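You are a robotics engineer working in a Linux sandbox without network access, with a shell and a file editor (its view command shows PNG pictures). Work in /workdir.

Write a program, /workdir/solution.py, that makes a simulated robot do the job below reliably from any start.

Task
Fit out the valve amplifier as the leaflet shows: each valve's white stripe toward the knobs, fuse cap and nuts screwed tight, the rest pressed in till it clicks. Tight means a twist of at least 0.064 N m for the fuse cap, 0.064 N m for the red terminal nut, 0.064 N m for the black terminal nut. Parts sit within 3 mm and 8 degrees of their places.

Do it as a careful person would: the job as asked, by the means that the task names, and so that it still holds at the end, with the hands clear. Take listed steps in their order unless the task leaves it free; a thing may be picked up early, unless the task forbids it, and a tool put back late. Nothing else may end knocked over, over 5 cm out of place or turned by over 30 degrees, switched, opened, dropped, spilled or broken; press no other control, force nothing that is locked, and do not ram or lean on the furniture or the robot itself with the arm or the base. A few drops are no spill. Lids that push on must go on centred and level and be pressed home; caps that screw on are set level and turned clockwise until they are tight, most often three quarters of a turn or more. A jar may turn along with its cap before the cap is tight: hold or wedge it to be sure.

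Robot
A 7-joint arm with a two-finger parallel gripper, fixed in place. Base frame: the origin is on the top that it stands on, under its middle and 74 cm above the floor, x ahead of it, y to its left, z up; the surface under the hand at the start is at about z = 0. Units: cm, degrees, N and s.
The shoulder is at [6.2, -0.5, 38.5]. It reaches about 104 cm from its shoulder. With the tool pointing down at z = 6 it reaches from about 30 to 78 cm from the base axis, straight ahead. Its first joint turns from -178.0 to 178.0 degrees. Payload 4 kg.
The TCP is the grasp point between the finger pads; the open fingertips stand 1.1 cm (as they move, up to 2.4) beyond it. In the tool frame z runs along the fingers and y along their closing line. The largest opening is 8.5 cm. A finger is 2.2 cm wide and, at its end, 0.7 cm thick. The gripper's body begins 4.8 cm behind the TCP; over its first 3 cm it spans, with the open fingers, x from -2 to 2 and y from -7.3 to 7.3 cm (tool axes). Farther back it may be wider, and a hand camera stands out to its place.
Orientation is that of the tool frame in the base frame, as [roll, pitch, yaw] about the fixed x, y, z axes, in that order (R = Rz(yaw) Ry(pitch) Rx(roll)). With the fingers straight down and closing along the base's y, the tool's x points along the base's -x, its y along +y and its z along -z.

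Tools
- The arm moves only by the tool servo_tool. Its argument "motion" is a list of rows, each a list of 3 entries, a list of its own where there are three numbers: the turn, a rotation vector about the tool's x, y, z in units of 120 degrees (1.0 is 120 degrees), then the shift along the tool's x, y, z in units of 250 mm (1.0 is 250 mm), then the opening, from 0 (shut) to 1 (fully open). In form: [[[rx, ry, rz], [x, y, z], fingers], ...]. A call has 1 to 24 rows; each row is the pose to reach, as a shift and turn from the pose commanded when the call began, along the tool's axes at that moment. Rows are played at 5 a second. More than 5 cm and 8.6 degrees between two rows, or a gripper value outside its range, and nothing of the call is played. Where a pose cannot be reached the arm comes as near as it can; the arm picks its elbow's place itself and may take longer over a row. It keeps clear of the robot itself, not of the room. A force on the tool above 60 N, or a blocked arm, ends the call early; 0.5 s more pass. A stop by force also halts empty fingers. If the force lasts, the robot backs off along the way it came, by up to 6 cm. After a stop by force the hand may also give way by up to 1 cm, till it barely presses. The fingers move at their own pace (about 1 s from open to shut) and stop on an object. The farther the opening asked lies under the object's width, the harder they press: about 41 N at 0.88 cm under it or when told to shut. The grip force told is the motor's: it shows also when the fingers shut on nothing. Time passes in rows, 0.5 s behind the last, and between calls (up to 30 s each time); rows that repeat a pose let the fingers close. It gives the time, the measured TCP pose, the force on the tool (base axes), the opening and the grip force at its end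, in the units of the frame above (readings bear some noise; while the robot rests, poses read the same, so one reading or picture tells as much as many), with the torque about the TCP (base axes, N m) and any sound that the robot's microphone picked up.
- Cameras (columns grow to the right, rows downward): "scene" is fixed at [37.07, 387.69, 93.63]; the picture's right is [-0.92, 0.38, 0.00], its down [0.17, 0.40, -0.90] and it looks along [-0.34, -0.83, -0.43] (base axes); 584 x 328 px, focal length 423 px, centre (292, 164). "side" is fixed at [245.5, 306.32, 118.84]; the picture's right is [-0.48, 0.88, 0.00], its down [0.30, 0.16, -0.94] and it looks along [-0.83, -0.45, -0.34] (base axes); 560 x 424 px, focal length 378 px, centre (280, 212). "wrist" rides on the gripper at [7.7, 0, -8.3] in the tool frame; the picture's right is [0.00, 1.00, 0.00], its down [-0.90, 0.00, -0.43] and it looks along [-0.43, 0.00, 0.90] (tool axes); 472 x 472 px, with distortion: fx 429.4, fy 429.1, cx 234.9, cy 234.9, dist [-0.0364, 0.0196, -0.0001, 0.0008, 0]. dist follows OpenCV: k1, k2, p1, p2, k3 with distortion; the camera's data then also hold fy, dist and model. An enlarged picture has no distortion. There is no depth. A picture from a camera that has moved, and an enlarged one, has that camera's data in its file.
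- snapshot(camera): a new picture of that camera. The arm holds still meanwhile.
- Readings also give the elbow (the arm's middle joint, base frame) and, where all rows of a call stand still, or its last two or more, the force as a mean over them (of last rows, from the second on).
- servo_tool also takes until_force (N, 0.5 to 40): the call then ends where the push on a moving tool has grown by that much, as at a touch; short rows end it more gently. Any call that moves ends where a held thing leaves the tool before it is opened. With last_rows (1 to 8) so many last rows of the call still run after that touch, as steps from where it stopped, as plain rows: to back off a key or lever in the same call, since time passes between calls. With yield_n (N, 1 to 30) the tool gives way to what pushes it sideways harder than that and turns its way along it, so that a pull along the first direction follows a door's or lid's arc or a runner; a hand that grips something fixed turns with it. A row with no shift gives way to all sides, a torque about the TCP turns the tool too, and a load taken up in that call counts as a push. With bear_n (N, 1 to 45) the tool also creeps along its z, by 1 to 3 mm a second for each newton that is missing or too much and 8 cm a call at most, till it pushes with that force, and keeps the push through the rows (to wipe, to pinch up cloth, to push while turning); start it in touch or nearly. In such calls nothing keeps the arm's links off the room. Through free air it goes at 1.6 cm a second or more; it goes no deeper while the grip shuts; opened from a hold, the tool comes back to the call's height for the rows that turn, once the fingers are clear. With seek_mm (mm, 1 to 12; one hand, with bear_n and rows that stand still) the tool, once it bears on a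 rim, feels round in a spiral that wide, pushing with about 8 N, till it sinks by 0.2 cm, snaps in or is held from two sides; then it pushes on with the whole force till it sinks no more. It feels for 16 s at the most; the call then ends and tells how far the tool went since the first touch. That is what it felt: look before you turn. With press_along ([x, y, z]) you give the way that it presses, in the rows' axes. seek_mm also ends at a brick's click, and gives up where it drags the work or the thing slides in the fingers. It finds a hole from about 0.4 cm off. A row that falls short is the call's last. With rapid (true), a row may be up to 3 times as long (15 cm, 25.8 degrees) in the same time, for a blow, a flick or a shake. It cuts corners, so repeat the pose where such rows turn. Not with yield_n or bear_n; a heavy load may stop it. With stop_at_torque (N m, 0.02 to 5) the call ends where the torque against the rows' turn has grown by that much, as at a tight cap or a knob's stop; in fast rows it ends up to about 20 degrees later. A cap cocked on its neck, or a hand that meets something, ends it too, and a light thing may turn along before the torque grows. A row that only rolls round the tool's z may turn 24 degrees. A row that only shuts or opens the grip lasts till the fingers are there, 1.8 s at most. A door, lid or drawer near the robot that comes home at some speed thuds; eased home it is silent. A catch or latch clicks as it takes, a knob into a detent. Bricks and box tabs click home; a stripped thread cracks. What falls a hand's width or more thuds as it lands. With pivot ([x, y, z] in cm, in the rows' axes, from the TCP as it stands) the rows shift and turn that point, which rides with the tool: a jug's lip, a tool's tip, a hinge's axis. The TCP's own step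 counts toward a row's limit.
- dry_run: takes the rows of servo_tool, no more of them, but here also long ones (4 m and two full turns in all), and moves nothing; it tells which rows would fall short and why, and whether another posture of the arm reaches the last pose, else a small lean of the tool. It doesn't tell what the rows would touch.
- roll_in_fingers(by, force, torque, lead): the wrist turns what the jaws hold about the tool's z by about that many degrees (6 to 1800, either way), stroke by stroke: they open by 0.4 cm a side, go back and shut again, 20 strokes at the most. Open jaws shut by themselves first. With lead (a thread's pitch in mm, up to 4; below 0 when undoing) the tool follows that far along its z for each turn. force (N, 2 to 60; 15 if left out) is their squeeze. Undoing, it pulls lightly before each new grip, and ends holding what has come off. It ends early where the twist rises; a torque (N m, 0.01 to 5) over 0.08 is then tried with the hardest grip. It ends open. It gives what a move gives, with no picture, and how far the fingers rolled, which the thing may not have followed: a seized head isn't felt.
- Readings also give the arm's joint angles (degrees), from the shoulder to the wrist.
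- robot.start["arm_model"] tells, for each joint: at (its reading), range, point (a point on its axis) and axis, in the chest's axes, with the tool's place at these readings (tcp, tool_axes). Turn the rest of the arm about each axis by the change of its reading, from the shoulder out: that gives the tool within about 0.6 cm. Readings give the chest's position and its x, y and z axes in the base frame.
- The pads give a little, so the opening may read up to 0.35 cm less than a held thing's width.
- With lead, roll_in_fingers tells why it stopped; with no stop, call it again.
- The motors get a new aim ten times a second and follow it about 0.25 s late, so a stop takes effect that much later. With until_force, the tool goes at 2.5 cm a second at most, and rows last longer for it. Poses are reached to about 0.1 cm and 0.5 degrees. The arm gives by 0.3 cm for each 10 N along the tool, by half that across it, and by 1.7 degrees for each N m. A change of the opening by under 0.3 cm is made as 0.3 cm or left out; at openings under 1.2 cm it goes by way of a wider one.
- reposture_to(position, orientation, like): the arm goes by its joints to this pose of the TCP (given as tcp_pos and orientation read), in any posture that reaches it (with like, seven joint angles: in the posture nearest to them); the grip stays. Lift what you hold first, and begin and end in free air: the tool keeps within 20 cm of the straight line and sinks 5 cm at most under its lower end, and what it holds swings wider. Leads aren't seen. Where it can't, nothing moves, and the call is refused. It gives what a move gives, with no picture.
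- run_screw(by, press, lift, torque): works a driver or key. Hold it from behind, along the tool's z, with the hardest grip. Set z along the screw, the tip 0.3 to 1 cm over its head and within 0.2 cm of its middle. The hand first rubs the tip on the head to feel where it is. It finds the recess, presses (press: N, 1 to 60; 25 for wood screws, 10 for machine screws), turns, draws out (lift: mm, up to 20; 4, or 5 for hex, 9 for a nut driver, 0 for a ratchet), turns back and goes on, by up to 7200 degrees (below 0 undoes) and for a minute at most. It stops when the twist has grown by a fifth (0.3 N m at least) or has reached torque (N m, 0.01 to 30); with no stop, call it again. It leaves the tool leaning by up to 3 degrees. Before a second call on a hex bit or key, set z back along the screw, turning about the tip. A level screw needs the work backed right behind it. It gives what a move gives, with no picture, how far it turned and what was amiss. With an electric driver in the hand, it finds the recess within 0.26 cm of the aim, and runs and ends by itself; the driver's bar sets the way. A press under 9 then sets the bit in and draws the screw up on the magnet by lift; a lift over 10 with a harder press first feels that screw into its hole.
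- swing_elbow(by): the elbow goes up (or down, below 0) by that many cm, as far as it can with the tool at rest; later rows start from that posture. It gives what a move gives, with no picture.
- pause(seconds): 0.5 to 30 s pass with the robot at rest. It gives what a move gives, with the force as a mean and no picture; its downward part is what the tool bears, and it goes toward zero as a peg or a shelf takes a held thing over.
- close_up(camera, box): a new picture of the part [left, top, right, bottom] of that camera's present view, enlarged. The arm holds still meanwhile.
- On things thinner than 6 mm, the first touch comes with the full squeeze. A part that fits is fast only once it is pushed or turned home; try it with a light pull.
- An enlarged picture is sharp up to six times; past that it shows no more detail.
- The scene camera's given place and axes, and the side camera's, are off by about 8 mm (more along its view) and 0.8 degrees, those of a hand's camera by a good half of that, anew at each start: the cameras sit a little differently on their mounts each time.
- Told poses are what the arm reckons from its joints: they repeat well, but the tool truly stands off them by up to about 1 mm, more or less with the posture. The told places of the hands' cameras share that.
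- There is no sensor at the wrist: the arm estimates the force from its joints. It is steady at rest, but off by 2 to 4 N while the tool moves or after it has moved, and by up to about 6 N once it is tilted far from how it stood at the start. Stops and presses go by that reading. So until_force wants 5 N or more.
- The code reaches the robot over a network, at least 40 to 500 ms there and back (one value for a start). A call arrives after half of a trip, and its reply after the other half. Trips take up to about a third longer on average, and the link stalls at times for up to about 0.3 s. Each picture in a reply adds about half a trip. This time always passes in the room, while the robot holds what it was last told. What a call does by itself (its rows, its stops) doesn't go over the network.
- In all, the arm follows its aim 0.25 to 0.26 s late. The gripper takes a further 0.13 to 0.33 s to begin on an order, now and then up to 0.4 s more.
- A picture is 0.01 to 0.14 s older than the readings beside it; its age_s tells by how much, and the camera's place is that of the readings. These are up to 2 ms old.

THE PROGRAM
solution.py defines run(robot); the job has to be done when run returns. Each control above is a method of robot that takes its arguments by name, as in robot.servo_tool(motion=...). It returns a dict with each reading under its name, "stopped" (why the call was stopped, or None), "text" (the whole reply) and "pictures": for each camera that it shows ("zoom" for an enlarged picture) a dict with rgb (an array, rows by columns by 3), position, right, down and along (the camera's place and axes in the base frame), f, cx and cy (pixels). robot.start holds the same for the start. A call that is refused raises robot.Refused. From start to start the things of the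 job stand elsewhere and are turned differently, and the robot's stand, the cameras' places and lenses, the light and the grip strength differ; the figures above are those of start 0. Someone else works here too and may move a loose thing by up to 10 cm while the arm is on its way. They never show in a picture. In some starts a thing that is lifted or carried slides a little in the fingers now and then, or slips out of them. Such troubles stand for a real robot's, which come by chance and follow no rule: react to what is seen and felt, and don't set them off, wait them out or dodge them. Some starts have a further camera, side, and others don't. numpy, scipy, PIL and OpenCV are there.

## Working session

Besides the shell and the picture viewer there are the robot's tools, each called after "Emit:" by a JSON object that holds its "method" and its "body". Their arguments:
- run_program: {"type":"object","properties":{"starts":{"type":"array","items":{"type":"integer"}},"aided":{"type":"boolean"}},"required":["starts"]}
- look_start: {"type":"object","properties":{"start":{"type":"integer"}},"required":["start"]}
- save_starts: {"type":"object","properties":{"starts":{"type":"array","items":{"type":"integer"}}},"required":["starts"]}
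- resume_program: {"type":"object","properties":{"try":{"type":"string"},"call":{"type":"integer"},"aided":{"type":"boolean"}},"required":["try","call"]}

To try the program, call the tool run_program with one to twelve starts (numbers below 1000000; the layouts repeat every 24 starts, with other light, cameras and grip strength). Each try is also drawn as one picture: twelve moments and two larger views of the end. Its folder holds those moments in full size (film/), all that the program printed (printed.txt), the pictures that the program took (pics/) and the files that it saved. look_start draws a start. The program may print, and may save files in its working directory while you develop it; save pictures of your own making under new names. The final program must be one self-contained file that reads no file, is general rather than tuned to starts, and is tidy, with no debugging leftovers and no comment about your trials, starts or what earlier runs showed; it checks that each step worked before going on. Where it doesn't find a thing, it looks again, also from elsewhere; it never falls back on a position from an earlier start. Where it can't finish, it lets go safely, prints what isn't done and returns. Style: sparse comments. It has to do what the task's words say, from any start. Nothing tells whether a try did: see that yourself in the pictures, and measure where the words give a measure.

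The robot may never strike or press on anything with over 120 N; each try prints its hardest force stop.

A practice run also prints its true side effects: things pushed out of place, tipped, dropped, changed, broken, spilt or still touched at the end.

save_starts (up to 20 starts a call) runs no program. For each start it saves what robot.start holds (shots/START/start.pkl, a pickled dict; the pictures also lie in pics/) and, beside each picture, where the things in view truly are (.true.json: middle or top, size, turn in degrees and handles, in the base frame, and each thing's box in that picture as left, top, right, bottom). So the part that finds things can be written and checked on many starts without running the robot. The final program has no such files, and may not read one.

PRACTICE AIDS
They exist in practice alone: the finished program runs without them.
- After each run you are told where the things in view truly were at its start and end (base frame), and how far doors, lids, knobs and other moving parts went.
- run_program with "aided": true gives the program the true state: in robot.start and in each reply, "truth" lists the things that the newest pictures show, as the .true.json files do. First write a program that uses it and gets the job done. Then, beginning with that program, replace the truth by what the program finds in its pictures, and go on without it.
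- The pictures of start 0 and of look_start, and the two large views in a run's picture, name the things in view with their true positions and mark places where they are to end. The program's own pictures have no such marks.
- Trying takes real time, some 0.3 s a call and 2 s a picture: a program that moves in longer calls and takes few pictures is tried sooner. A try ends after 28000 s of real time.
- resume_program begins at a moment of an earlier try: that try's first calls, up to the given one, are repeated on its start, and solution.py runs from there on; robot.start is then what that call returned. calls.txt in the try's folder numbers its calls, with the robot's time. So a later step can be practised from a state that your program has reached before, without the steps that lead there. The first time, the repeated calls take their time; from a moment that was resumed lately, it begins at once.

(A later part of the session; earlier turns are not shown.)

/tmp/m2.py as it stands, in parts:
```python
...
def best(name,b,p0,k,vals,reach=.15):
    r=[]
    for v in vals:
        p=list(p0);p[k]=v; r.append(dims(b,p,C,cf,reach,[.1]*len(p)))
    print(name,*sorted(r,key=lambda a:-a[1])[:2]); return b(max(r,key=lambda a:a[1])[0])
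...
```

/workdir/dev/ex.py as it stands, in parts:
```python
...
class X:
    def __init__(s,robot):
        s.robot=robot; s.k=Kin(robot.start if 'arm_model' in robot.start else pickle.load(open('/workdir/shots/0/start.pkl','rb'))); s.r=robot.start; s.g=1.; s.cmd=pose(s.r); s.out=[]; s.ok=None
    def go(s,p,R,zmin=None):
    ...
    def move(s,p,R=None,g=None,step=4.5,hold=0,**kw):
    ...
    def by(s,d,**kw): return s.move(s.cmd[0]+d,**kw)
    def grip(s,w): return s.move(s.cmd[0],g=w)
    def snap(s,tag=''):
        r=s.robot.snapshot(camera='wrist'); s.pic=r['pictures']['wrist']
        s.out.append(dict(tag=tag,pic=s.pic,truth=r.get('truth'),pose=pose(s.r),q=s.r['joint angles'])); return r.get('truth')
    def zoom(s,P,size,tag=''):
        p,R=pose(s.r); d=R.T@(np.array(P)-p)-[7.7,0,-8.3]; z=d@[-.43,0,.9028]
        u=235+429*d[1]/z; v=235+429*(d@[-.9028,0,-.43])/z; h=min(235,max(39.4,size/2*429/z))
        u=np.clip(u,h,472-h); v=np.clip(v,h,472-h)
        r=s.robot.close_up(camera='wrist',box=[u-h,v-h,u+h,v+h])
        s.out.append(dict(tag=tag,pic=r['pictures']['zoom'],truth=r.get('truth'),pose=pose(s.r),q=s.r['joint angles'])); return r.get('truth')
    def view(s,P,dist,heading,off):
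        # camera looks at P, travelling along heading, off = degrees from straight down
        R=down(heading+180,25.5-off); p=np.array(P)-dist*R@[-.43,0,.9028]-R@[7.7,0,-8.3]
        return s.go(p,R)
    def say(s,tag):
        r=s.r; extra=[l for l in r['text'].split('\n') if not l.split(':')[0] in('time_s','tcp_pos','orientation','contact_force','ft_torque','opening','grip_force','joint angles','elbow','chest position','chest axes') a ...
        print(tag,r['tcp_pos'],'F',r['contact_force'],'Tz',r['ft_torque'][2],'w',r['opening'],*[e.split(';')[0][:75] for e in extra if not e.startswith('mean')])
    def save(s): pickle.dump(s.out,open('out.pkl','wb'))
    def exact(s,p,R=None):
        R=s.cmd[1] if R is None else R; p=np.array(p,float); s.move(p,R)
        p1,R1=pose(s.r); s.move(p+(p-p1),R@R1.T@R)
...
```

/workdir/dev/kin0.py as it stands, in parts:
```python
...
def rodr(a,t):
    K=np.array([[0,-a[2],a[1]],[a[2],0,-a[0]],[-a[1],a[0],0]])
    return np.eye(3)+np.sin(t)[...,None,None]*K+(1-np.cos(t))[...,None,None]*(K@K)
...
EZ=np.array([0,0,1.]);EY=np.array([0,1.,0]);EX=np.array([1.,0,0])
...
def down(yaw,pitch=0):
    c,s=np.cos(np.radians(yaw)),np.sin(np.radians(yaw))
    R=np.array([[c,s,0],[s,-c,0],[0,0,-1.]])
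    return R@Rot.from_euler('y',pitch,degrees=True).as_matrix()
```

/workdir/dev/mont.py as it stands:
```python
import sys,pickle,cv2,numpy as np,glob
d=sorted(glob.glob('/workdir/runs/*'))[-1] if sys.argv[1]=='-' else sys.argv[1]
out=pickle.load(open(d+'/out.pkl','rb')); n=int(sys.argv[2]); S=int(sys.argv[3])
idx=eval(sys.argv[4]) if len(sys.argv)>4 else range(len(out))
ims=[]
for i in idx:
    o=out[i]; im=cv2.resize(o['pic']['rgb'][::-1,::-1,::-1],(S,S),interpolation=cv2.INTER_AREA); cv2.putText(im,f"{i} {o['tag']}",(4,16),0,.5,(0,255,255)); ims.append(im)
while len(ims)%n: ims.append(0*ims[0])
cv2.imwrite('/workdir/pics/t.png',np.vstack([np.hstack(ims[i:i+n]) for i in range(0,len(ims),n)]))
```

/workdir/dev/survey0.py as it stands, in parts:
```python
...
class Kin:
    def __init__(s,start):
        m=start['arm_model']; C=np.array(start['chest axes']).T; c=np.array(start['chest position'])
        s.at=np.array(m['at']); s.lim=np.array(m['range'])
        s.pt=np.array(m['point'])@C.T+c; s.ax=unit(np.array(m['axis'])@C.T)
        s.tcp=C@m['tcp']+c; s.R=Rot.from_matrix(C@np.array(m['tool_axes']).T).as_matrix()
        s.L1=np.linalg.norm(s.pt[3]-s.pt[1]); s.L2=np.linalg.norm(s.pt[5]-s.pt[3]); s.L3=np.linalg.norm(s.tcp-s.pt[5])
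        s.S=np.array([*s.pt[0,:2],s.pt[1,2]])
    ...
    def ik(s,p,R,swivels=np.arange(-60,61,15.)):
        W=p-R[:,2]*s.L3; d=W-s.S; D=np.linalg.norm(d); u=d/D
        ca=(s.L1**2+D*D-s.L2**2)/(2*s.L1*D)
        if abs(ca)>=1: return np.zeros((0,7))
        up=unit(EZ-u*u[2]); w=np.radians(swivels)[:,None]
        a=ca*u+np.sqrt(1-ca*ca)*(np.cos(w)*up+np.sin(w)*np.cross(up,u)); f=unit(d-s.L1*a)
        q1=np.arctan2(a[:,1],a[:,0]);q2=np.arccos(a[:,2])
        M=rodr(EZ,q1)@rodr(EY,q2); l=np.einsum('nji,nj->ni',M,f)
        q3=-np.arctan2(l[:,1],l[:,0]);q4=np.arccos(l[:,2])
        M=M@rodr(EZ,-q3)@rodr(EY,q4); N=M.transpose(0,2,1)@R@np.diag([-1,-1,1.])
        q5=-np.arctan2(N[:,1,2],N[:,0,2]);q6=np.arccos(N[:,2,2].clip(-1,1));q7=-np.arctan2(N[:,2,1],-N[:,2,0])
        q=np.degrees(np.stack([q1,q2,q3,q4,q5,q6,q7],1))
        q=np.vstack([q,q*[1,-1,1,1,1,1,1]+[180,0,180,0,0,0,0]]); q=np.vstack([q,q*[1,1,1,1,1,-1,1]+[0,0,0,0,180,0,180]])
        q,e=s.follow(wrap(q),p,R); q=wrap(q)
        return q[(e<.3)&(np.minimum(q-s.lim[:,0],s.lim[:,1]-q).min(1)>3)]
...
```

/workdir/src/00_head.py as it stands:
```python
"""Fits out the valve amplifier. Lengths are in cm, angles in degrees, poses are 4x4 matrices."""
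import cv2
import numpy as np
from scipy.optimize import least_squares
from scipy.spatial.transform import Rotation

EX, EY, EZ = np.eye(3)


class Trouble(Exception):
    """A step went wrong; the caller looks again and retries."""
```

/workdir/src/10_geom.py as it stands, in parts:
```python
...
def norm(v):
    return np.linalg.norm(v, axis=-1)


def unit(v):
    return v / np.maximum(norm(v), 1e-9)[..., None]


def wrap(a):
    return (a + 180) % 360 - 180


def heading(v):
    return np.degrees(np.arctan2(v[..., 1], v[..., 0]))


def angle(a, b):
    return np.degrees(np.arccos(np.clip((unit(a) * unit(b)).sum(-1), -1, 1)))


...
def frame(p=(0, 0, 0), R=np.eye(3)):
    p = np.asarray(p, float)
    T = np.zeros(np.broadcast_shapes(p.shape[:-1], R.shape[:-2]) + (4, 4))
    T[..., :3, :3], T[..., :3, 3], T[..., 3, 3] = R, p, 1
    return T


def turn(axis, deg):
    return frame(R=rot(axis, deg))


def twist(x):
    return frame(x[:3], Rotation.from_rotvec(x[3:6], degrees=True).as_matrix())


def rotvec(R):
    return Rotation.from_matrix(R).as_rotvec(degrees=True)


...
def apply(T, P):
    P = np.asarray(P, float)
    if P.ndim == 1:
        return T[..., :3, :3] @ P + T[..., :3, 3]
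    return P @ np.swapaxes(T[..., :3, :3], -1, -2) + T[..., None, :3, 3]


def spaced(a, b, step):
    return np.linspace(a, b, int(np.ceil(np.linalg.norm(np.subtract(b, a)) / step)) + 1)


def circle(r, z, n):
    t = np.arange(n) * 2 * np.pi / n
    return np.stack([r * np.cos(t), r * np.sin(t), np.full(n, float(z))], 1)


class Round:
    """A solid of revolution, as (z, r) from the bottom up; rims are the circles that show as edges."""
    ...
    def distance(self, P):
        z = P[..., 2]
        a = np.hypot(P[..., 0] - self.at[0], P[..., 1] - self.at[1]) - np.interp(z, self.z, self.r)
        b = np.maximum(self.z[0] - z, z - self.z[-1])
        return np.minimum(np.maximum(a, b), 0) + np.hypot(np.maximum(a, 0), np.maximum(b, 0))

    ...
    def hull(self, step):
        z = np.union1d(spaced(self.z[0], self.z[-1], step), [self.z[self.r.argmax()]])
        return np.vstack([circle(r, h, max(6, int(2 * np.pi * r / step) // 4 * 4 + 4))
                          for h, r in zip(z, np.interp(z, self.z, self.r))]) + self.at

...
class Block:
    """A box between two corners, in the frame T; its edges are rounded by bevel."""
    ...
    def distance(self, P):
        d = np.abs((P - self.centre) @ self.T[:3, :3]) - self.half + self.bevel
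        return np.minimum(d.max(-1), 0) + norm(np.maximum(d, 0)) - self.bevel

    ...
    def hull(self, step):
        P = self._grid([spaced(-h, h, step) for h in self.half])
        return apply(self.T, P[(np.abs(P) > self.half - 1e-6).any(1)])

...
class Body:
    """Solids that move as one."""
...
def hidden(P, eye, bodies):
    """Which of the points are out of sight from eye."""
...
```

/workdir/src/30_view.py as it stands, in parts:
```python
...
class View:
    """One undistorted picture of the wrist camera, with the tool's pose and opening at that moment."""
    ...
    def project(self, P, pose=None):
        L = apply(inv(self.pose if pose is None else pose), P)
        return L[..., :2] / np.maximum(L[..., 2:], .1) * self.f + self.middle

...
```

```bash
cd /workdir && cat dev/kin0.py dev/ex.py > solution.py && cat >> solution.py <<'E'
def run(robot):
    x=X(robot); rz=lambda a:rodr(EZ,np.radians(np.array(float(a))))
    M=rz(-135); C=np.array([31.8,-12,0])-M@[0,.05,0]; W=lambda u,v,z:C+M@[u,v,z]
    x.by([0,0,6])
    P=np.array([55.7,-3.1,0])
    def tr(near):
        T=[t for t in x.zoom(near,14,'v') if t['name']=='large valve']
        t=min(T,key=lambda t:np.linalg.norm(np.array(t['centre'])-near)); print('   T',t['centre'],t['yaw'],t['tilt']); return t
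    x.view(P+[0,0,3],26,-45,35); tr(P+[0,0,3])
    x.go(P+[0,0,20],down(45)); x.exact(P+[0,0,8.3])
    for a in (0,9,27):
        x.exact(P+[0,0,8.3],down(45+a)); x.grip(3.3); x.say(f'grip{a}'); tr(P+[0,0,6]); x.grip(6)
    x.exact(P+[0,0,8.3],down(45+36)); x.grip(3.3); tr(P+[0,0,6]); x.by([0,0,6])
    S=np.array([46,30,0.])
    x.move(S+[0,0,14],down(45)); x.exact(S+[0,0,8.6]); tr(S+[0,0,6]); x.by([0,0,-1.2],until_force=6,step=.3); x.say('down'); x.grip(6); tr(S+[0,0,6]); x.by([0,0,8]); tr(S+[0,0,6])
    x.exact(S+[0,0,7.9]); x.grip(3.3); x.say('regrip'); x.by([0,0,12]); 
    K=W(-6.6,-.4,0)
    x.move(K+[0,0,20]); x.exact(K+[0,0,7.9+7.5]); x.say('hover'); tr(K+[0,0,13])
    for du,dy in ((.25,0),(.15,0),(.08,0),(0,15),(0,8),(0,0)):
        x.exact(K+M@[du,0,7.9+7.5],down(45+dy)); x.by([0,0,-2],until_force=8,step=.3); x.say(f'try {du} {dy}'); tr(K+[0,0,13]); 
        if dy==0 and du==0: break
        x.by([0,0,2])
    for f in (15,25,35,45):
        x.move(x.cmd[0],bear_n=f,hold=8); x.say(f'bear{f}')
    tr(K+[0,0,13]); x.move(x.cmd[0],bear_n=2,hold=8); x.grip(6); x.by([0,0,8]); tr(K+[0,0,13]); print(K)
    x.save()
E
```

```text
(no output)
```

Emit:
{"method": "run_program", "body": {"starts": [2], "aided": true}}

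```text
start 2: the program ran to its end; ended at 85 s after 81 calls; force stops 0; side effects: none; picture: runs/016_start2/film.png
truly, at the start (base frame, cm): transformer cover middle [29.1, -50.4, 2.9], turned -35.0 degrees; lamp lens middle [43.4, 20.8, 0.8], turned 35.0 degrees; small valve middle [32.2, 31.2, 1.4], turned -112.0 degrees; valve shield middle [72.0, -9.1, 2.1], turned -82.0 degrees; valve shield middle [31.2, 16.2, 2.1], turned -145.0 degrees; medium valve middle [50.3, 15.9, 1.8], turned 106.0 degrees; large valve middle [70.8, 6.8, 2.1], turned -162.0 degrees; large valve middle [55.7, -3.1, 6.3], turned -135.0 degrees; orange knob middle [59.0, 23.6, 0.8], turned -135.0 degrees; black knob middle [61.2, 33.6, 0.8], turned -135.0 degrees; black knob middle [63.1, 27.7, 0.8], turned -135.0 degrees; switch tip middle [63.2, 19.4, 0.9], turned -135.0 degrees; orange knob middle [67.2, 31.8, 0.8], turned -135.0 degrees; cap nut middle [67.3, 23.5, 0.8], turned -135.0 degrees
truly, at the end (base frame, cm): transformer cover middle [17.6, -34.1, 2.9], turned -133.0 degrees; transformer cover middle [29.1, -50.4, 2.9], turned -35.0 degrees; fuse cap middle [42.3, -20.1, 1.2], turned 110.0 degrees; black terminal nut middle [9.4, -24.7, 0.9], turned -175.0 degrees; small knob middle [48.7, -14.5, 0.9], turned 30.0 degrees; small valve middle [19.8, 6.7, 1.4], turned 30.0 degrees; valve shield middle [72.0, -9.1, 2.1], turned -82.0 degrees; valve shield middle [31.2, 16.2, 2.1], turned -145.0 degrees; medium valve middle [50.3, 15.9, 1.8], turned 106.0 degrees; large valve middle [70.8, 6.8, 2.1], turned -162.0 degrees; large valve middle [45.1, 9.1, 5.7], turned 92.0 degrees; amplifier chassis middle [31.8, -12.0, 5.3], turned -135.0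 degrees; leaflet middle [51.2, -31.4, 13.3], turned -135.0 degrees; valve holder middle [58.0, 4.2, 0.8], turned -135.0 degrees
   T [55.7, -3.1, 6.3] -135.0 0
grip0 [55.72, -3.13, 8.3] F [1.4, 1.3, -0.1] Tz 0.07 w 4.24
   T [55.7, -3.1, 6.3] -135.0 0
grip9 [55.77, -3.12, 8.41] F [1.3, 1.5, 0.8] Tz 0.09 w 4.36
   T [55.7, -3.1, 6.3] -135.0 0
grip27 [55.74, -3.09, 8.26] F [1.3, 0.3, -0.2] Tz 0.19 w 4.36
   T [55.6, -3.1, 6.3] -136.0 0
   T [55.6, -3.1, 6.3] -135.0 0
   T [45.9, 29.8, 6.6] -172.0 0
down [46.0, 29.94, 7.84] F [0.9, 0.0, 0.9] Tz 0.25 w 4.24 stopped in row 5: the force on the tool changed by as much as was asked
   T [45.9, 29.8, 5.9] -172.0 0
   T [45.9, 29.8, 5.9] -172.0 0
regrip [45.99, 29.97, 7.9] F [1.6, 0.2, -0.4] Tz -0.03 w 4.24
hover [36.18, -7.0, 15.39] F [0.6, 1.1, -0.1] Tz -0.09 w 4.24
   T [36.0, -7.1, 13.4] -171.0 0
try 0.25 0 [36.02, -7.18, 14.95] F [1.0, 0.5, 0.7] Tz 0.0 w 4.24 stopped in row 4: the force on the tool changed by as much as was asked
   T [35.9, -7.2, 13.0] -172.0 0
try 0.15 0 [36.13, -7.12, 14.96] F [0.9, 1.1, -0.2] Tz 0.26 w 4.24 stopped in row 5: the force on the tool changed by as much as was asked
   T [36.0, -7.2, 13.0] -171.0 0
try 0.08 0 [36.05, -7.04, 14.98] F [1.5, 0.6, -0.5] Tz -0.11 w 4.24 stopped in row 4: the force on the tool changed by as much as was asked
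   T [35.9, -7.1, 13.0] -172.0 0
try 0 15 [36.16, -7.07, 14.94] F [1.3, 1.5, 1.1] Tz 0.04 w 4.24 stopped in row 4: the force on the tool changed by as much as was asked
   T [36.1, -7.1, 13.0] -157.0 0
try 0 8 [36.18, -6.93, 14.95] F [1.5, 1.6, 1.3] Tz 0.06 w 4.24 stopped in row 4: the force on the tool changed by as much as was asked
   T [36.1, -7.0, 13.0] -163.0 0
try 0 0 [36.19, -7.03, 14.95] F [1.3, 0.0, -0.8] Tz 0.18 w 4.24 stopped in row 4: the force on the tool changed by as much as was asked
   T [36.1, -7.1, 13.0] -172.0 0
bear15 [36.2, -7.03, 14.95] F [-0.5, 2.4, 15.6] Tz 0.12 w 4.24
bear25 [36.21, -7.03, 14.94] F [-1.4, 2.8, 23.7] Tz 0.13 w 4.24
bear35 [36.27, -7.01, 14.89] F [-2.6, 2.4, 32.5] Tz 0.09 w 4.24
bear45 [36.37, -6.98, 13.97] F [-2.7, 3.0, 44.1] Tz 0.21 w 4.24
   T [36.2, -7.1, 13.0] -172.0 1
   T [45.5, 7.8, 6.1] 93.0 169
[36.15 -7.01  0.  ]
```

```bash
cd /workdir && python3 dev/mont.py - 4 360 "[0,1,5,7,8,14,15,16]"
```

```text
(no output)
```

View /workdir/pics/t.png

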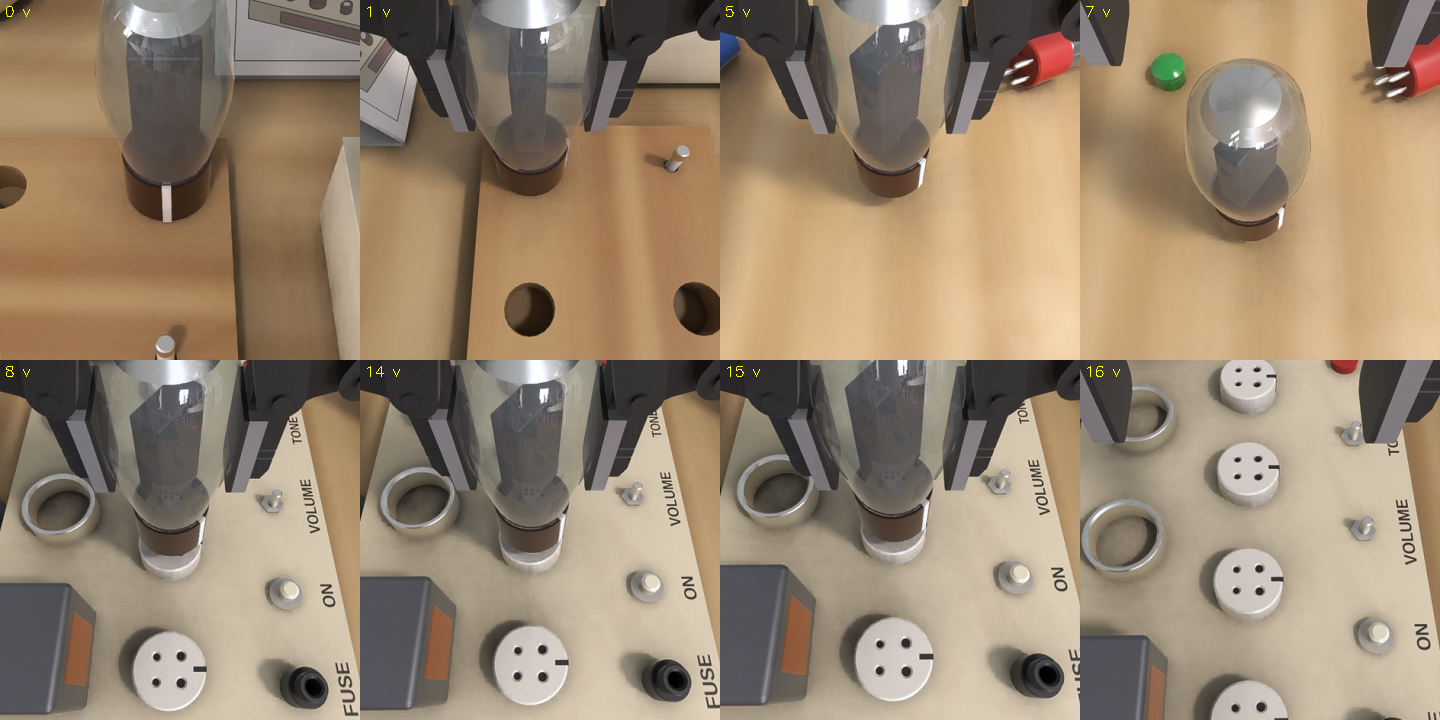

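```bash
cd /workdir && sed -n 40,48p runs/016_start2/calls.txt | cut -c1-150; cat dev/kin0.py dev/ex.py > solution.py && cat >> solution.py <<'E'
def run(robot):
    x=X(robot); x.g=3.3/8.5; rz=lambda a:rodr(EZ,np.radians(np.array(float(a))))
    M=rz(-135); C=np.array([31.8,-12,0])-M@[0,.05,0]; W=lambda u,v,z:C+M@[u,v,z]
    def tr(near):
        T=[t for t in x.zoom(near,14,'v') if t['name']=='large valve']
        t=min(T,key=lambda t:np.linalg.norm(np.array(t['centre'])-near)); print('   T',t['centre'],t['yaw'],t['tilt']); return t
    K=W(-6.6,-.4,0); K2=K+[.11,.07,0]
    for du,dv,dy in ((.3,0,0),(.2,0,0),(0,.2,0),(.12,0,0),(0,.12,0),(0,0,15),(0,0,8),(0,0,0)):
        x.exact(K2+M@[du,dv,7.9+7.5],down(81+dy)); x.by([0,0,-2],until_force=8,step=.3); x.say(f'try {du} {dv} {dy}'); tr(K+[0,0,13]); 
        if dy==0 and du==0 and dv==0: break
        x.by([0,0,2])
    for f in (15,22,30):
        x.move(x.cmd[0],bear_n=f,hold=8); x.say(f'bear{f}')
    tr(K+[0,0,13]); x.move(x.cmd[0],bear_n=2,hold=8); x.grip(6); x.by([0,0,8]); tr(K+[0,0,13]); print(K)
    x.save()
E
```

```text
40 45.7 s servo_tool
41 46.7 s servo_tool
42 47.5 s servo_tool
43 47.5 s close_up
44 48.4 s servo_tool
45 49.2 s servo_tool
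46 50.6 s servo_tool
47 50.7 s close_up
48 51.5 s servo_tool
```

Emit:
{"method": "resume_program", "body": {"try": "runs/016_start2", "call": 42, "aided": true}}

```text
start 2: the program ran to its end; ended at 96 s after 47 calls; force stops 0; side effects: none; picture: runs/017_start2/film.png
truly, at the start (base frame, cm): transformer cover middle [29.1, -50.4, 2.9], turned -35.0 degrees; lamp lens middle [43.4, 20.8, 0.8], turned 35.0 degrees; small valve middle [32.2, 31.2, 1.4], turned -112.0 degrees; valve shield middle [72.0, -9.1, 2.1], turned -82.0 degrees; valve shield middle [31.2, 16.2, 2.1], turned -145.0 degrees; medium valve middle [50.3, 15.9, 1.8], turned 106.0 degrees; large valve middle [70.8, 6.8, 2.1], turned -162.0 degrees; large valve middle [55.7, -3.1, 6.3], turned -135.0 degrees; orange knob middle [59.0, 23.6, 0.8], turned -135.0 degrees; black knob middle [61.2, 33.6, 0.8], turned -135.0 degrees; black knob middle [63.1, 27.7, 0.8], turned -135.0 degrees; switch tip middle [63.2, 19.4, 0.9], turned -135.0 degrees; orange knob middle [67.2, 31.8, 0.8], turned -135.0 degrees; cap nut middle [67.3, 23.5, 0.8], turned -135.0 degrees
truly, at the end (base frame, cm): fuse cap middle [42.3, -20.1, 1.2], turned 110.0 degrees; valve shield middle [72.0, -9.1, 2.1], turned -82.0 degrees; valve shield middle [31.2, 16.2, 2.1], turned -145.0 degrees; medium valve middle [50.3, 15.9, 1.8], turned 106.0 degrees; large valve middle [70.8, 6.8, 2.1], turned -162.0 degrees; large valve middle [36.2, -7.1, 11.8], turned -135.0 degrees; amplifier chassis middle [31.8, -12.0, 5.3], turned -135.0 degrees; leaflet middle [51.2, -31.4, 13.3], turned -135.0 degrees; valve holder middle [58.0, 4.2, 0.8], turned -135.0 degrees
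try 0.3 0 0 [36.19, -7.12, 13.92] F [3.3, 2.6, 1.0] Tz 0.14 w 4.24 stopped in row 7: the force on the tool changed by as much as was asked
   T [36.1, -7.2, 11.9] -135.0 1
try 0.2 0 0 [36.18, -7.14, 13.95] F [2.0, 0.1, 0.2] Tz -0.11 w 4.24 stopped in row 7: the force on the tool changed by as much as was asked
   T [36.1, -7.2, 11.9] -135.0 1
try 0 0.2 0 [36.27, -7.11, 13.92] F [-1.6, 2.2, 1.7] Tz 0.13 w 4.24 stopped in row 7: the force on the tool changed by as much as was asked
   T [36.2, -7.1, 11.9] -135.0 1
try 0.12 0 0 [36.16, -7.09, 13.95] F [0.9, 1.1, 1.4] Tz 0.15 w 4.24 stopped in row 7: the force on the tool changed by as much as was asked
   T [36.1, -7.1, 11.9] -135.0 1
try 0 0.12 0 [36.22, -7.03, 13.94] F [1.1, 0.4, -0.3] Tz 0.1 w 4.24 stopped in row 7: the force on the tool changed by as much as was asked
   T [36.1, -7.1, 11.9] -136.0 1
try 0 0 15 [36.38, -6.88, 14.98] F [2.0, 0.7, -0.1] Tz 0.03 w 4.24 stopped in row 4: the force on the tool changed by as much as was asked
   T [36.3, -6.9, 13.0] -121.0 1
try 0 0 8 [36.36, -6.98, 14.99] F [2.9, 1.4, -0.1] Tz 0.12 w 4.24 stopped in row 4: the force on the tool changed by as much as was asked
   T [36.3, -7.0, 13.0] -127.0 1
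try 0 0 0 [36.28, -6.96, 13.93] F [1.4, 0.1, 1.0] Tz 0.08 w 4.24 stopped in row 7: the force on the tool changed by as much as was asked
   T [36.2, -7.0, 11.9] -135.0 1
bear15 [36.31, -6.98, 13.9] F [-0.3, 0.5, 14.1] Tz 0.05 w 4.24
bear22 [36.32, -7.01, 13.79] F [-1.3, 0.9, 21.9] Tz 0.14 w 4.24 heard: snap
bear30 [36.32, -7.01, 13.77] F [-1.9, 0.0, 29.1] Tz 0.14 w 4.24
   T [36.2, -7.1, 11.8] -135.0 0
   T [36.2, -7.1, 11.8] -135.0 0
[36.15 -7.01  0.  ]
```

```bash
cd /workdir
python3 - <<'E'
import pickle,json,glob,numpy as np
for s in range(20):
    T={}
    for f in glob.glob(f'/workdir/shots/{s}/pics/*.true.json'):
        t=json.load(open(f)); t=t if isinstance(t,list) else t.get('things',t)
        for x in t: T[x['name']]=x
    st=pickle.load(open(f'/workdir/shots/{s}/start.pkl','rb'))
    c=T.get('amplifier chassis'); o=[s,st['tcp_pos'],st['orientation'][2],[int(a) for a in st['joint angles']]]
    if c:
        a=np.radians(c['yaw']); M=np.array([[np.cos(a),np.sin(a)],[-np.sin(a),np.cos(a)]]); o+=[c['centre'][:2],c['yaw']]
        for n in('leaflet','valve holder'):
            if n in T: o+=[n[0],(M@(np.array(T[n]['centre'][:2])-c['centre'][:2])).round(1).tolist(),T[n]['yaw']-c['yaw']]
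    print(*o)
print(T['leaflet']['size'])
E
```

```text
0 [56.95, -4.3, 27.34] -180.0 [23, 40, 49, 85, -32, 68, -148] [28.3, -8.5] -135.0 l [0.0, 27.3] 0.0 v [-30.1, 7.0] 0.0
1 [53.93, 6.62, 28.52] 180.0 [-25, 43, -59, 88, 38, 71, 139] [31.0, 19.0] -90.0 l [0.0, 27.4] 0.0
2 [32.92, 34.29, 26.93] -179.8 [46, 26, -8, 100, 4, 53, 124]
3 [36.09, -29.81, 34.31] 180.0 [-41, 19, 4, 95, -1, 65, -133] [28.3, -8.5] -135.0 l [0.0, 27.3] 0.0
4 [43.06, 16.16, 36.78] 180.0 [-11, 21, -48, 94, 17, 71, 139] [31.0, 14.0] -90.0 l [0.0, 27.4] 0.0
5 [50.41, 23.48, 31.95] -179.9 [8, 34, -32, 81, 18, 69, 137] [31.0, 14.0] -90.0 l [0.0, 27.4] 0.0 v [-30.0, 7.0] 0.0
6 [54.88, -12.05, 33.46] 179.9 [15, 35, 51, 81, -28, 76, -142] [31.8, -12.0] -135.0 l [-0.0, 27.4] 0.0 v [-30.0, 7.1] 0.0
7 [53.2, 9.38, 27.68] -179.9 [-15, 37, -43, 89, 28, 64, 145]
8 [7.07, 41.78, 30.27] 179.9 [82, 21, -8, 100, 3, 58, 88]
9 [54.37, 1.02, 29.12] 180.0 [-31, 42, -57, 87, 36, 70, 148] [31.8, -12.0] -135.0 v [-30.0, 7.1] 0.0
10 [44.93, 9.94, 35.27] -179.9 [-30, 31, -69, 96, 30, 73, 135] [26.0, 19.0] -90.0 l [0.0, 27.4] 0.0
11 [42.47, 20.14, 36.07] -179.9 [2, 21, -36, 93, 13, 69, 138] [31.0, 19.0] -90.0 l [0.0, 27.4] 0.0
12 [48.35, 24.8, 31.81] 179.9 [14, 31, -25, 84, 13, 67, 138]
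13 [27.11, 39.9, 33.98] 180.0 [58, 23, -4, 90, 1, 67, 116] [31.0, 19.0] -90.0 v [-30.0, 7.0] 0.0
14 [53.56, -28.07, 29.04] 180.0 [-15, 39, 29, 74, -19, 70, -135] [28.3, -8.5] -135.0 l [0.0, 27.3] 0.0
15 [53.79, 7.84, 26.93] 180.0 [-21, 42, -53, 89, 36, 66, 140]
16 [41.23, 11.84, 32.61] 180.0 [-19, 20, -49, 105, 17, 62, 142]
17 [34.61, -30.25, 35.68] -180.0 [-43, 17, 3, 95, -1, 67, -132] [31.8, -12.0] -135.0 l [-0.0, 27.4] 0.0
18 [6.75, 45.53, 28.33] -180.0 [82, 27, -9, 95, 4, 57, 86]
19 [51.99, -15.82, 35.37] -180.0 [9, 31, 46, 82, -22, 75, -141] [35.4, -8.5] -135.0 l [1.9, 26.1] 0.0 v [-30.0, 6.9] 0.0
[42.0, 19.3, 26.5]
```

```bash
cd /workdir && python3 - <<'E'
exec(open('/workdir/dev/kin0.py').read())
ims=[]
for f in ('008_start0','009_start4','009_start5','009_start6'):
    out,c=pickle.load(open(f'runs/{f}/survey.pkl','rb')); S=8
    x,y=np.meshgrid(np.arange(-20,25,1/S),np.arange(30,-25,-1/S)); P=np.stack([x,y,0*x+10],-1)
    img=np.zeros(x.shape+(3,),np.uint8); best=np.full(x.shape,1e9)
    for o in out:
        p=o['pic']; d=P-p['position']; z=d@p['along']; X=d@p['right']/z; Y=d@p['down']/z; r2=X*X+Y*Y; k=1+p['dist'][0]*r2+p['dist'][1]*r2*r2
        a=p['cx']+p['f']*X*k; b=p['cy']+p['fy']*Y*k
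        ok=(z>0)&(a>0)&(a<471)&(b>0)&(b<471)&~((b>315)&(abs(a-235)>125))
        sc=np.hypot(d[...,0],d[...,1]); m=ok&(sc<best); best[m]=sc[m]
        img[m]=cv2.remap(p['rgb'][...,::-1].copy(),a.astype('f4'),b.astype('f4'),1)[m]
    img=(255*(img/255)**.6).astype('u1')
    px=lambda x,y:(int((x+20)*S),int((30-y)*S))
    cv2.rectangle(img,px(-9,-10),px(12,21),(0,255,0)); cv2.circle(img,px(6,0),int(4.6*S),(0,255,0)); cv2.circle(img,px(-5,13),int(2.7*S),(0,255,0))
    ims.append(img)
cv2.imwrite('pics/t.png',np.hstack(ims))
E
```

```text
(no output)
```

View /workdir/pics/t.png

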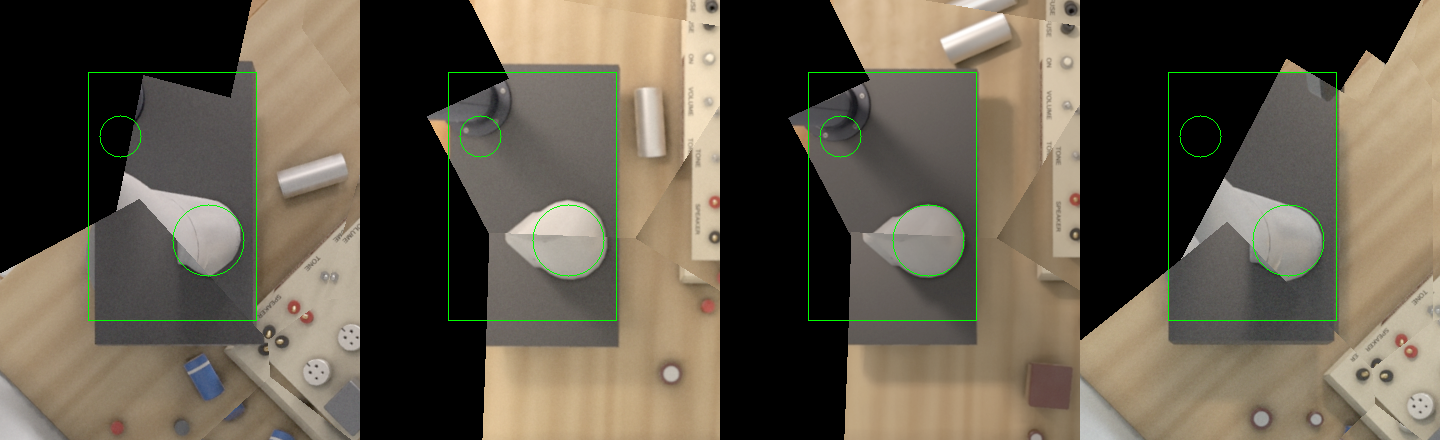

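```bash
cd /workdir
cat > src/20_model.py <<'E'
# ---------------------------------------------------------------- the hand, the amplifier and its parts

OPEN = 8.5


def tip(opening):
    """How far the fingertips stand beyond the TCP."""
    return np.sqrt(5.71 ** 2 - (opening / 2 - .49) ** 2) - 3.25


def finger_solids(opening):
    end = tip(opening)
    return [Block((-x, side * opening / 2, end - far), (x, side * (opening / 2 + y), end - near))
            for x, y, near, far in ((1.1, .75, 0, 1.9), (1.1, 1.5, 1.9, 3.75), (2, 3.1, 3.75, 6)) for side in (-1, 1)]


WRIST = [Block((-2, -7, -10.5), (2, 7, -4.8)), Round([(-28, 4), (-7.8, 4)]),
         Block((-5.6, -2, -12.5), (-3, 2, -8.5)), Block((3.5, -1.3, -12), (9.7, 1.3, -7.8)),
         Block((3, -4.6, -16.5), (7.7, 4.6, -13.5))]


@cache
def hand_balls(opening):
    """Points on the hand, and the room that each of them needs."""
    fingers = finger_solids(opening)
    shells = [(s.hull(.6), .12) for s in fingers[:4]] + [(s.hull(1.1), .3) for s in fingers[4:]]
    shells += [(s.hull(2), .7) for s in WRIST]
    P = np.vstack([p for p, _ in shells])
    outside = Body(fingers + WRIST).distance(P) > -.1
    return P[outside], np.hstack([np.full(len(p), r) for p, r in shells])[outside]


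STAND = Body([Block((-9, -13, 7), (12, 22, 10)), Round([(0, 6), (7, 6)]), Round([(10, 5), (44, 5.5)], at=(6, 0)),
              Round([(10, 4.5), (12, 4.5), (12.1, 3), (110, 3)], at=(-6, 17.5))])

# The amplifier's frame has x to the right and y toward the back; the knobs are at -y.
DECK, FRONT = 5.6, -6.8
SOCKETS = [(6.6 * k, -.4) for k in range(-2, 3)]
RINGS, CORES = [(-4, 6.2), (4, 6.2)], [(-12.5, 6.2), (12.5, 6.2)]
HOLES = np.array([(x + side * dx, y + dy, 7) for x, y in SOCKETS for side in (-1, 1)
                  for dx, dy in ((.557, .586), (.595, -.572))])


def post(x, *steps):
    return [Round([(DECK, r), (z, r)], at=(x, FRONT), rims=[(z, r)]) for z, r in steps]


CHASSIS = [Block((-17, -10, 0), (17, 10, DECK), bevel=.1),
           *[Block((x - 2.45, y - 2.65, 5), (x + 2.45, y + 2.65, 10.6), bevel=.15) for x, y in CORES],
           *[Round([(DECK, 1.75), (7, 1.75)], at=at) for at in SOCKETS],
           *[Round([(DECK, 2.15), (6.9, 2.15)], at=at, rims=[(DECK, 2.15), (6.9, 2.15), (6.9, 1.8)]) for at in RINGS],
           *post(-14, (7.1, .85), (7.8, .6)), *post(-9.2, (5.9, .9), (6.7, .5)),
           *post(-3.3, (6.95, .3)), *post(3, (6.95, .3)),
           *post(9, (6.1, .875), (7.2, .275)), *post(13.8, (6.1, .875), (7.2, .275))]
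HOLDER = [Block((-9.3, -6.1, 0), (9.3, 6.1, 1.6))]
LEAFLET = [Block((-21, 0, -14), (21, 32.5, 0), T=frame((0, -9.65, .3), rot(EX, 54)))]
E
cat > src/40_arm.py <<'E'
# ---------------------------------------------------------------- the arm

def raised(T, height):
    return frame(np.multiply.outer(height, EZ)) @ T


def between(A, B, steps):
    """Poses in even steps from A (left out) to B, along a straight line."""
    D = inv(A) @ B
    way = np.r_[D[:3, 3], rotvec(D[:3, :3])]
    return [A @ twist(way * k / steps) for k in range(1, steps + 1)]


class Arm:
    def __init__(self, start):
        model = start["arm_model"]
        chest = frame(start["chest position"], np.array(start["chest axes"]).T)
        self.zero, (self.low, self.high) = np.array(model["at"]), np.array(model["range"]).T
        self.points, self.axes = apply(chest, model["point"]), unit(model["axis"] @ chest[:3, :3].T)
        self.tool = chest @ frame(model["tcp"], Rotation.from_matrix(np.array(model["tool_axes"]).T).as_matrix())
        self.shoulder = np.array([*self.points[0, :2], self.points[1, 2]])
        self.lengths = norm(np.diff([*self.points[1::2], self.tool[:3, 3]], axis=0))

    def forward(self, q):
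        """The tool's pose, and a point and the direction of each joint's axis."""
        R, t, points, axes = np.tile(np.eye(3), (len(q), 1, 1)), 0, [], []
        for point, axis, change in zip(self.points, self.axes, (q - self.zero).T):
            points.append(R @ point + t)
            axes.append(R @ axis)
            R = R @ rot(axis, change)
            t = points[-1] - R @ point
        return frame(t, R) @ self.tool, np.stack(points, 1), np.stack(axes, 1)

    def follow(self, q, T):
        """The postures that reach T from q with the least change, and whether they are within the limits."""
        for last in (False, False, False, True):
            now, points, axes = self.forward(q)
            D = T[..., :3, :3] @ np.swapaxes(now[:, :3, :3], 1, 2)
            miss = np.hstack([(T[..., :3, 3] - now[:, :3, 3]) / 30, (D - np.swapaxes(D, 1, 2))[:, [2, 0, 1], [1, 2, 0]] / 2])
            if last:
                return q, (norm(miss) < .005) & (self.slack(q) > 0)
            J = np.concatenate([np.cross(axes, now[:, None, :3, 3] - points) / 30, axes], 2)
            q = q + np.degrees(J @ np.linalg.solve(np.swapaxes(J, 1, 2) @ J + 5e-4 * np.eye(6), miss[..., None]))[..., 0]

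    def slack(self, q):
        return (np.minimum(q - self.low, self.high - q) - [8, 4, 8, 2, 8, 4, 8]).min(-1)

    def postures(self, T):
        """Postures for the tool poses T, with the index of the pose that each one reaches."""
        upper, fore, hand = self.lengths
        k, swivel = (a.ravel() for a in np.meshgrid(np.arange(len(T)), np.radians(np.arange(-60, 61, 15))))
        wrist = T[k, :3, 3] - hand * T[k, :3, 2] - self.shoulder
        c = np.clip((upper ** 2 + norm(wrist) ** 2 - fore ** 2) / (2 * upper * norm(wrist)), -1, 1)[:, None]
        out = unit(wrist)
        up = unit(EZ - out * out[:, 2:])
        a = c * out + np.sqrt(1 - c * c) * (np.cos(swivel)[:, None] * up + np.sin(swivel)[:, None] * np.cross(up, out))
        q1, q2 = heading(a), angle(a, EZ)
        M = rot(EZ, q1) @ rot(EY, q2)
        b = np.einsum("nji,nj->ni", M, wrist - upper * a)
        q3, q4 = -heading(b), angle(b, EZ)
        N = np.swapaxes(M @ rot(EZ, -q3) @ rot(EY, q4), 1, 2) @ T[k, :3, :3] @ np.diag([-1, -1, 1])
        q = np.stack([q1, q2, q3, q4, -heading(N[:, :, 2]), angle(N[:, :, 2], EZ), -heading(N[:, 2] * [-1, 1, 1])], 1)
        q = np.vstack([q, q * [1, -1, 1, 1, 1, 1, 1] + [180, 0, 180, 0, 0, 0, 0]])
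        q = wrap(np.vstack([q, q * [1, 1, 1, 1, 1, -1, 1] + [0, 0, 0, 0, 180, 0, 180]]))
        keep = (self.slack(q) > -2) & np.tile(np.abs(c[:, 0]) < 1, 4)
        k = np.tile(k, 4)[keep]
        q, good = self.follow(q[keep], T[k])
        return k[good], q[good]

    def strain(self, q):
        """Grows with a low elbow and with joints near their limits."""
        _, points, _ = self.forward(q)
        out = unit(points[:, 5] - self.shoulder)
        elbow = points[:, 3] - self.shoulder
        swivel = angle(elbow - out * (elbow * out).sum(1)[:, None], EZ - out * out[:, 2:])
        return (swivel / 45) ** 2 + np.maximum(0, 1 - self.slack(q) / 12) ** 2

    def balls(self, q):
        """The tool's pose, and balls that hold the links."""
        T, points, axes = self.forward(q)
        elbow, wrist = points[:, 3], points[:, 5]
        middles = [elbow + t * (wrist - elbow) for t in (.2, .4, .6, .8)]
        middles += [points[:, j] + side * 3.2 * axes[:, j] for j in (3, 5) for side in (-1, 1)]
        return T, np.stack(middles, 1), np.array([6.] * 4 + [7.] * 2 + [6.] * 2)


class Driver:
    """Moves the robot about the world without touching it."""

    def __init__(self, robot, world):
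        self.robot, self.world, self.arm = robot, world, Arm(robot.start)
        self.note(robot.start)
        self.asked, self.held, self.heard = self.opening, None, ""
        self.mount = np.zeros(6)
        self.first = View(robot.start["pictures"]["wrist"], self.tool, self.opening, self.mount)
        self.camera = inv(self.tool) @ self.first.told

    def note(self, reply):
        self.tool = frame(reply["tcp_pos"], Rotation.from_euler("xyz", reply["orientation"], degrees=True).as_matrix())
        self.q, self.opening = np.array(reply["joint angles"], float), reply["opening"]
        self.force, self.torque = np.array(reply["contact_force"]), np.array(reply["ft_torque"])
        return reply

    def rows(self, poses, openings=None, **options):
        """Plays poses as steps from the measured pose. Tells whether a stop that was asked for ended the call."""
        openings = [self.asked] * len(poses) if openings is None else openings
        steps = inv(self.tool) @ np.array(poses)
        motion = [[(rotvec(D[:3, :3]) / 120).tolist(), (D[:3, 3] / 25).tolist(), float(np.clip(w / OPEN, 0, 1))]
                  for D, w in zip(steps, openings)]
        reply = self.note(self.robot.servo_tool(motion=motion, **options))
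        self.asked = openings[-1]
        self.heard += str(reply.get("heard") or "")
        if reply["stopped"] and "was asked" not in reply["stopped"]:
            raise Trouble(reply["stopped"])
        return bool(reply["stopped"])

    def line(self, T, step=3.5, **options):
        D = inv(self.tool) @ T
        count = int(max(norm(D[:3, 3]) / step, norm(rotvec(D[:3, :3])) / 7)) + 1
        return self.rows(between(self.tool, T, min(count, 23)) + [T], **options)

    def settle(self, T):
        for _ in range(3):
            self.line(T)
            D = inv(self.tool) @ T
            if norm(D[:3, 3]) < .05 and norm(rotvec(D[:3, :3])) < .3:
                return

    def grip(self, opening):
        self.rows([self.tool] * 2, [opening] * 2)

    def room(self, q):
        """The spare room round the arm, the hand and what it holds, in each of the postures."""
        T, middles, radii = self.arm.balls(q)
        P, margins = hand_balls(round(self.opening, 1))
        if self.held:
            load = apply(self.held.grasp, self.held.kind.hull)
            P, margins = np.vstack([P, load]), np.r_[margins, np.full(len(load), .3)]
        return np.minimum(self.world.room(middles, radii), self.world.room(apply(T, P), margins))

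    def routes(self, goal):
        yield [goal]
        ends = np.array([self.q, goal])
        for height in (5, 10, 18, 28):
            high, good = self.arm.follow(ends, raised(self.arm.forward(ends)[0], height / 2))
            high, good = self.arm.follow(high, raised(self.arm.forward(ends)[0], height))
            high = np.where(good[:, None], high, ends)
            yield [high[0], goal]
            yield [high[1], goal]
            yield [*high, goal]
        rng = np.random.default_rng(0)
        for spread in np.linspace(10, 50, 60):
            via = high[0] + rng.uniform(.2, .8, 7) * (high[1] - high[0]) + rng.normal(0, spread, 7)
            if self.arm.slack(via) > 0:
                yield [high[0], via, high[1], goal]

    def route(self, goal):
        ends = np.array([self.q, goal])
        need = min(1.5, self.room(ends).min() - .2)
        floor = min(20, self.arm.forward(ends)[0][:, 2, 3].min()) - 1.5
        for stops in self.routes(goal):
            q = np.vstack([spaced(a, b, 2.) for a, b in zip([self.q, *stops], stops)])
            if self.arm.forward(q)[0][:, 2, 3].min() > floor and all(
                    self.room(q[k::4]).min() > need for k in range(min(4, len(q)))):
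                return stops

    def swing(self, goal):
        """Goes straight in joint space, in pieces that bend little."""
        T = self.arm.forward(np.linspace(self.q, goal, 15))[0]
        P = T[:, :3, 3]
        if norm(P - np.linspace(P[0], P[-1], 15)).max() > 12 or P[:, 2].min() < min(P[0, 2], P[-1, 2]) - 3:
            self.swing((self.q + goal) / 2)
            return self.swing(goal)
        if np.abs(goal - self.q).max() > .5:
            turns = Rotation.from_matrix(T[-1, :3, :3]).as_euler("xyz", degrees=True)
            reply = self.note(self.robot.reposture_to(position=P[-1].tolist(), orientation=turns.tolist(), like=goal.tolist()))
            if reply["stopped"]:
                raise Trouble(reply["stopped"])

    def travel(self, goals):
        """Goes to the first of the postures that can be reached and gives its index."""
        for k, goal in enumerate(goals[:8]):
            try:
                for stop in (stops := self.route(goal)) or ():
                    self.swing(stop)
                if stops:
                    return k
            except self.robot.Refused:
                pass
        raise Trouble("no free way there")

    def effort(self, q):
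        return self.arm.strain(q) + np.abs(q - self.q) @ [1, 1, 1, 1, .5, .7, .4] / 150

    def picture(self, point=None, span=None):
        """A picture of the whole view, or enlarged to span cm round point."""
        size = np.array(self.first.rgb.shape[1::-1])
        half, middle = size / 2, size / 2
        if point is not None:
            pose = self.tool @ self.camera
            half = np.clip(span / 2 * self.first.f / norm(point - pose[:3, 3]), size / 10, half)
            middle = np.clip(self.first.project(point, pose), half, size - half)
        reply = self.robot.close_up(camera="wrist", box=[*(middle - half).tolist(), *(middle + half).tolist()])
        return View(reply["pictures"]["zoom"], self.tool, self.opening, self.mount)

    def aim(self, point, distance, ways, costs=0.):
        """Puts the camera at that distance from point, in one of the ways (unit vectors), and gives the way taken."""
        ways = np.atleast_2d(ways)
        right = unit(np.cross(ways, [1, .01, .01]))
        axes = np.stack([right, np.cross(right, ways), -ways], -1)
        eyes = frame(point + distance * ways, axes)[:, None] @ turn(EZ, np.arange(0, 360, 30))
        k, q = self.arm.postures(eyes.reshape(-1, 4, 4) @ inv(self.camera))
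        k //= 12
        blind = np.array([hidden(point[None], point + distance * w, self.world.bodies(loose=False))[0] for w in ways])
        order = np.argsort(self.effort(q) + (costs + 20 * blind)[k])
        for batch in np.array_split(order, len(order) // 24 + 1)[:12]:
            free = batch[self.room(q[batch]) > 1] if len(batch) else batch
            if len(free):
                return ways[k[free[self.travel(q[free])]]]
        raise Trouble("no place to look from")
E
sed -i 's/^import cv2$/from functools import cache\n\nimport cv2/' src/00_head.py
python3 - <<'E'
import re
s=open('/workdir/src/00_head.py').read().replace('"""\nfrom functools','"""\nfrom functools')
open('/workdir/src/00_head.py','w').write(s); print(s)
E
```

```text
"""Fits out the valve amplifier. Lengths are in cm, angles in degrees, poses are 4x4 matrices."""
from functools import cache

import cv2
import numpy as np
from scipy.optimize import least_squares
from scipy.spatial.transform import Rotation

EX, EY, EZ = np.eye(3)


class Trouble(Exception):
    """A step went wrong; the caller looks again and retries."""
```

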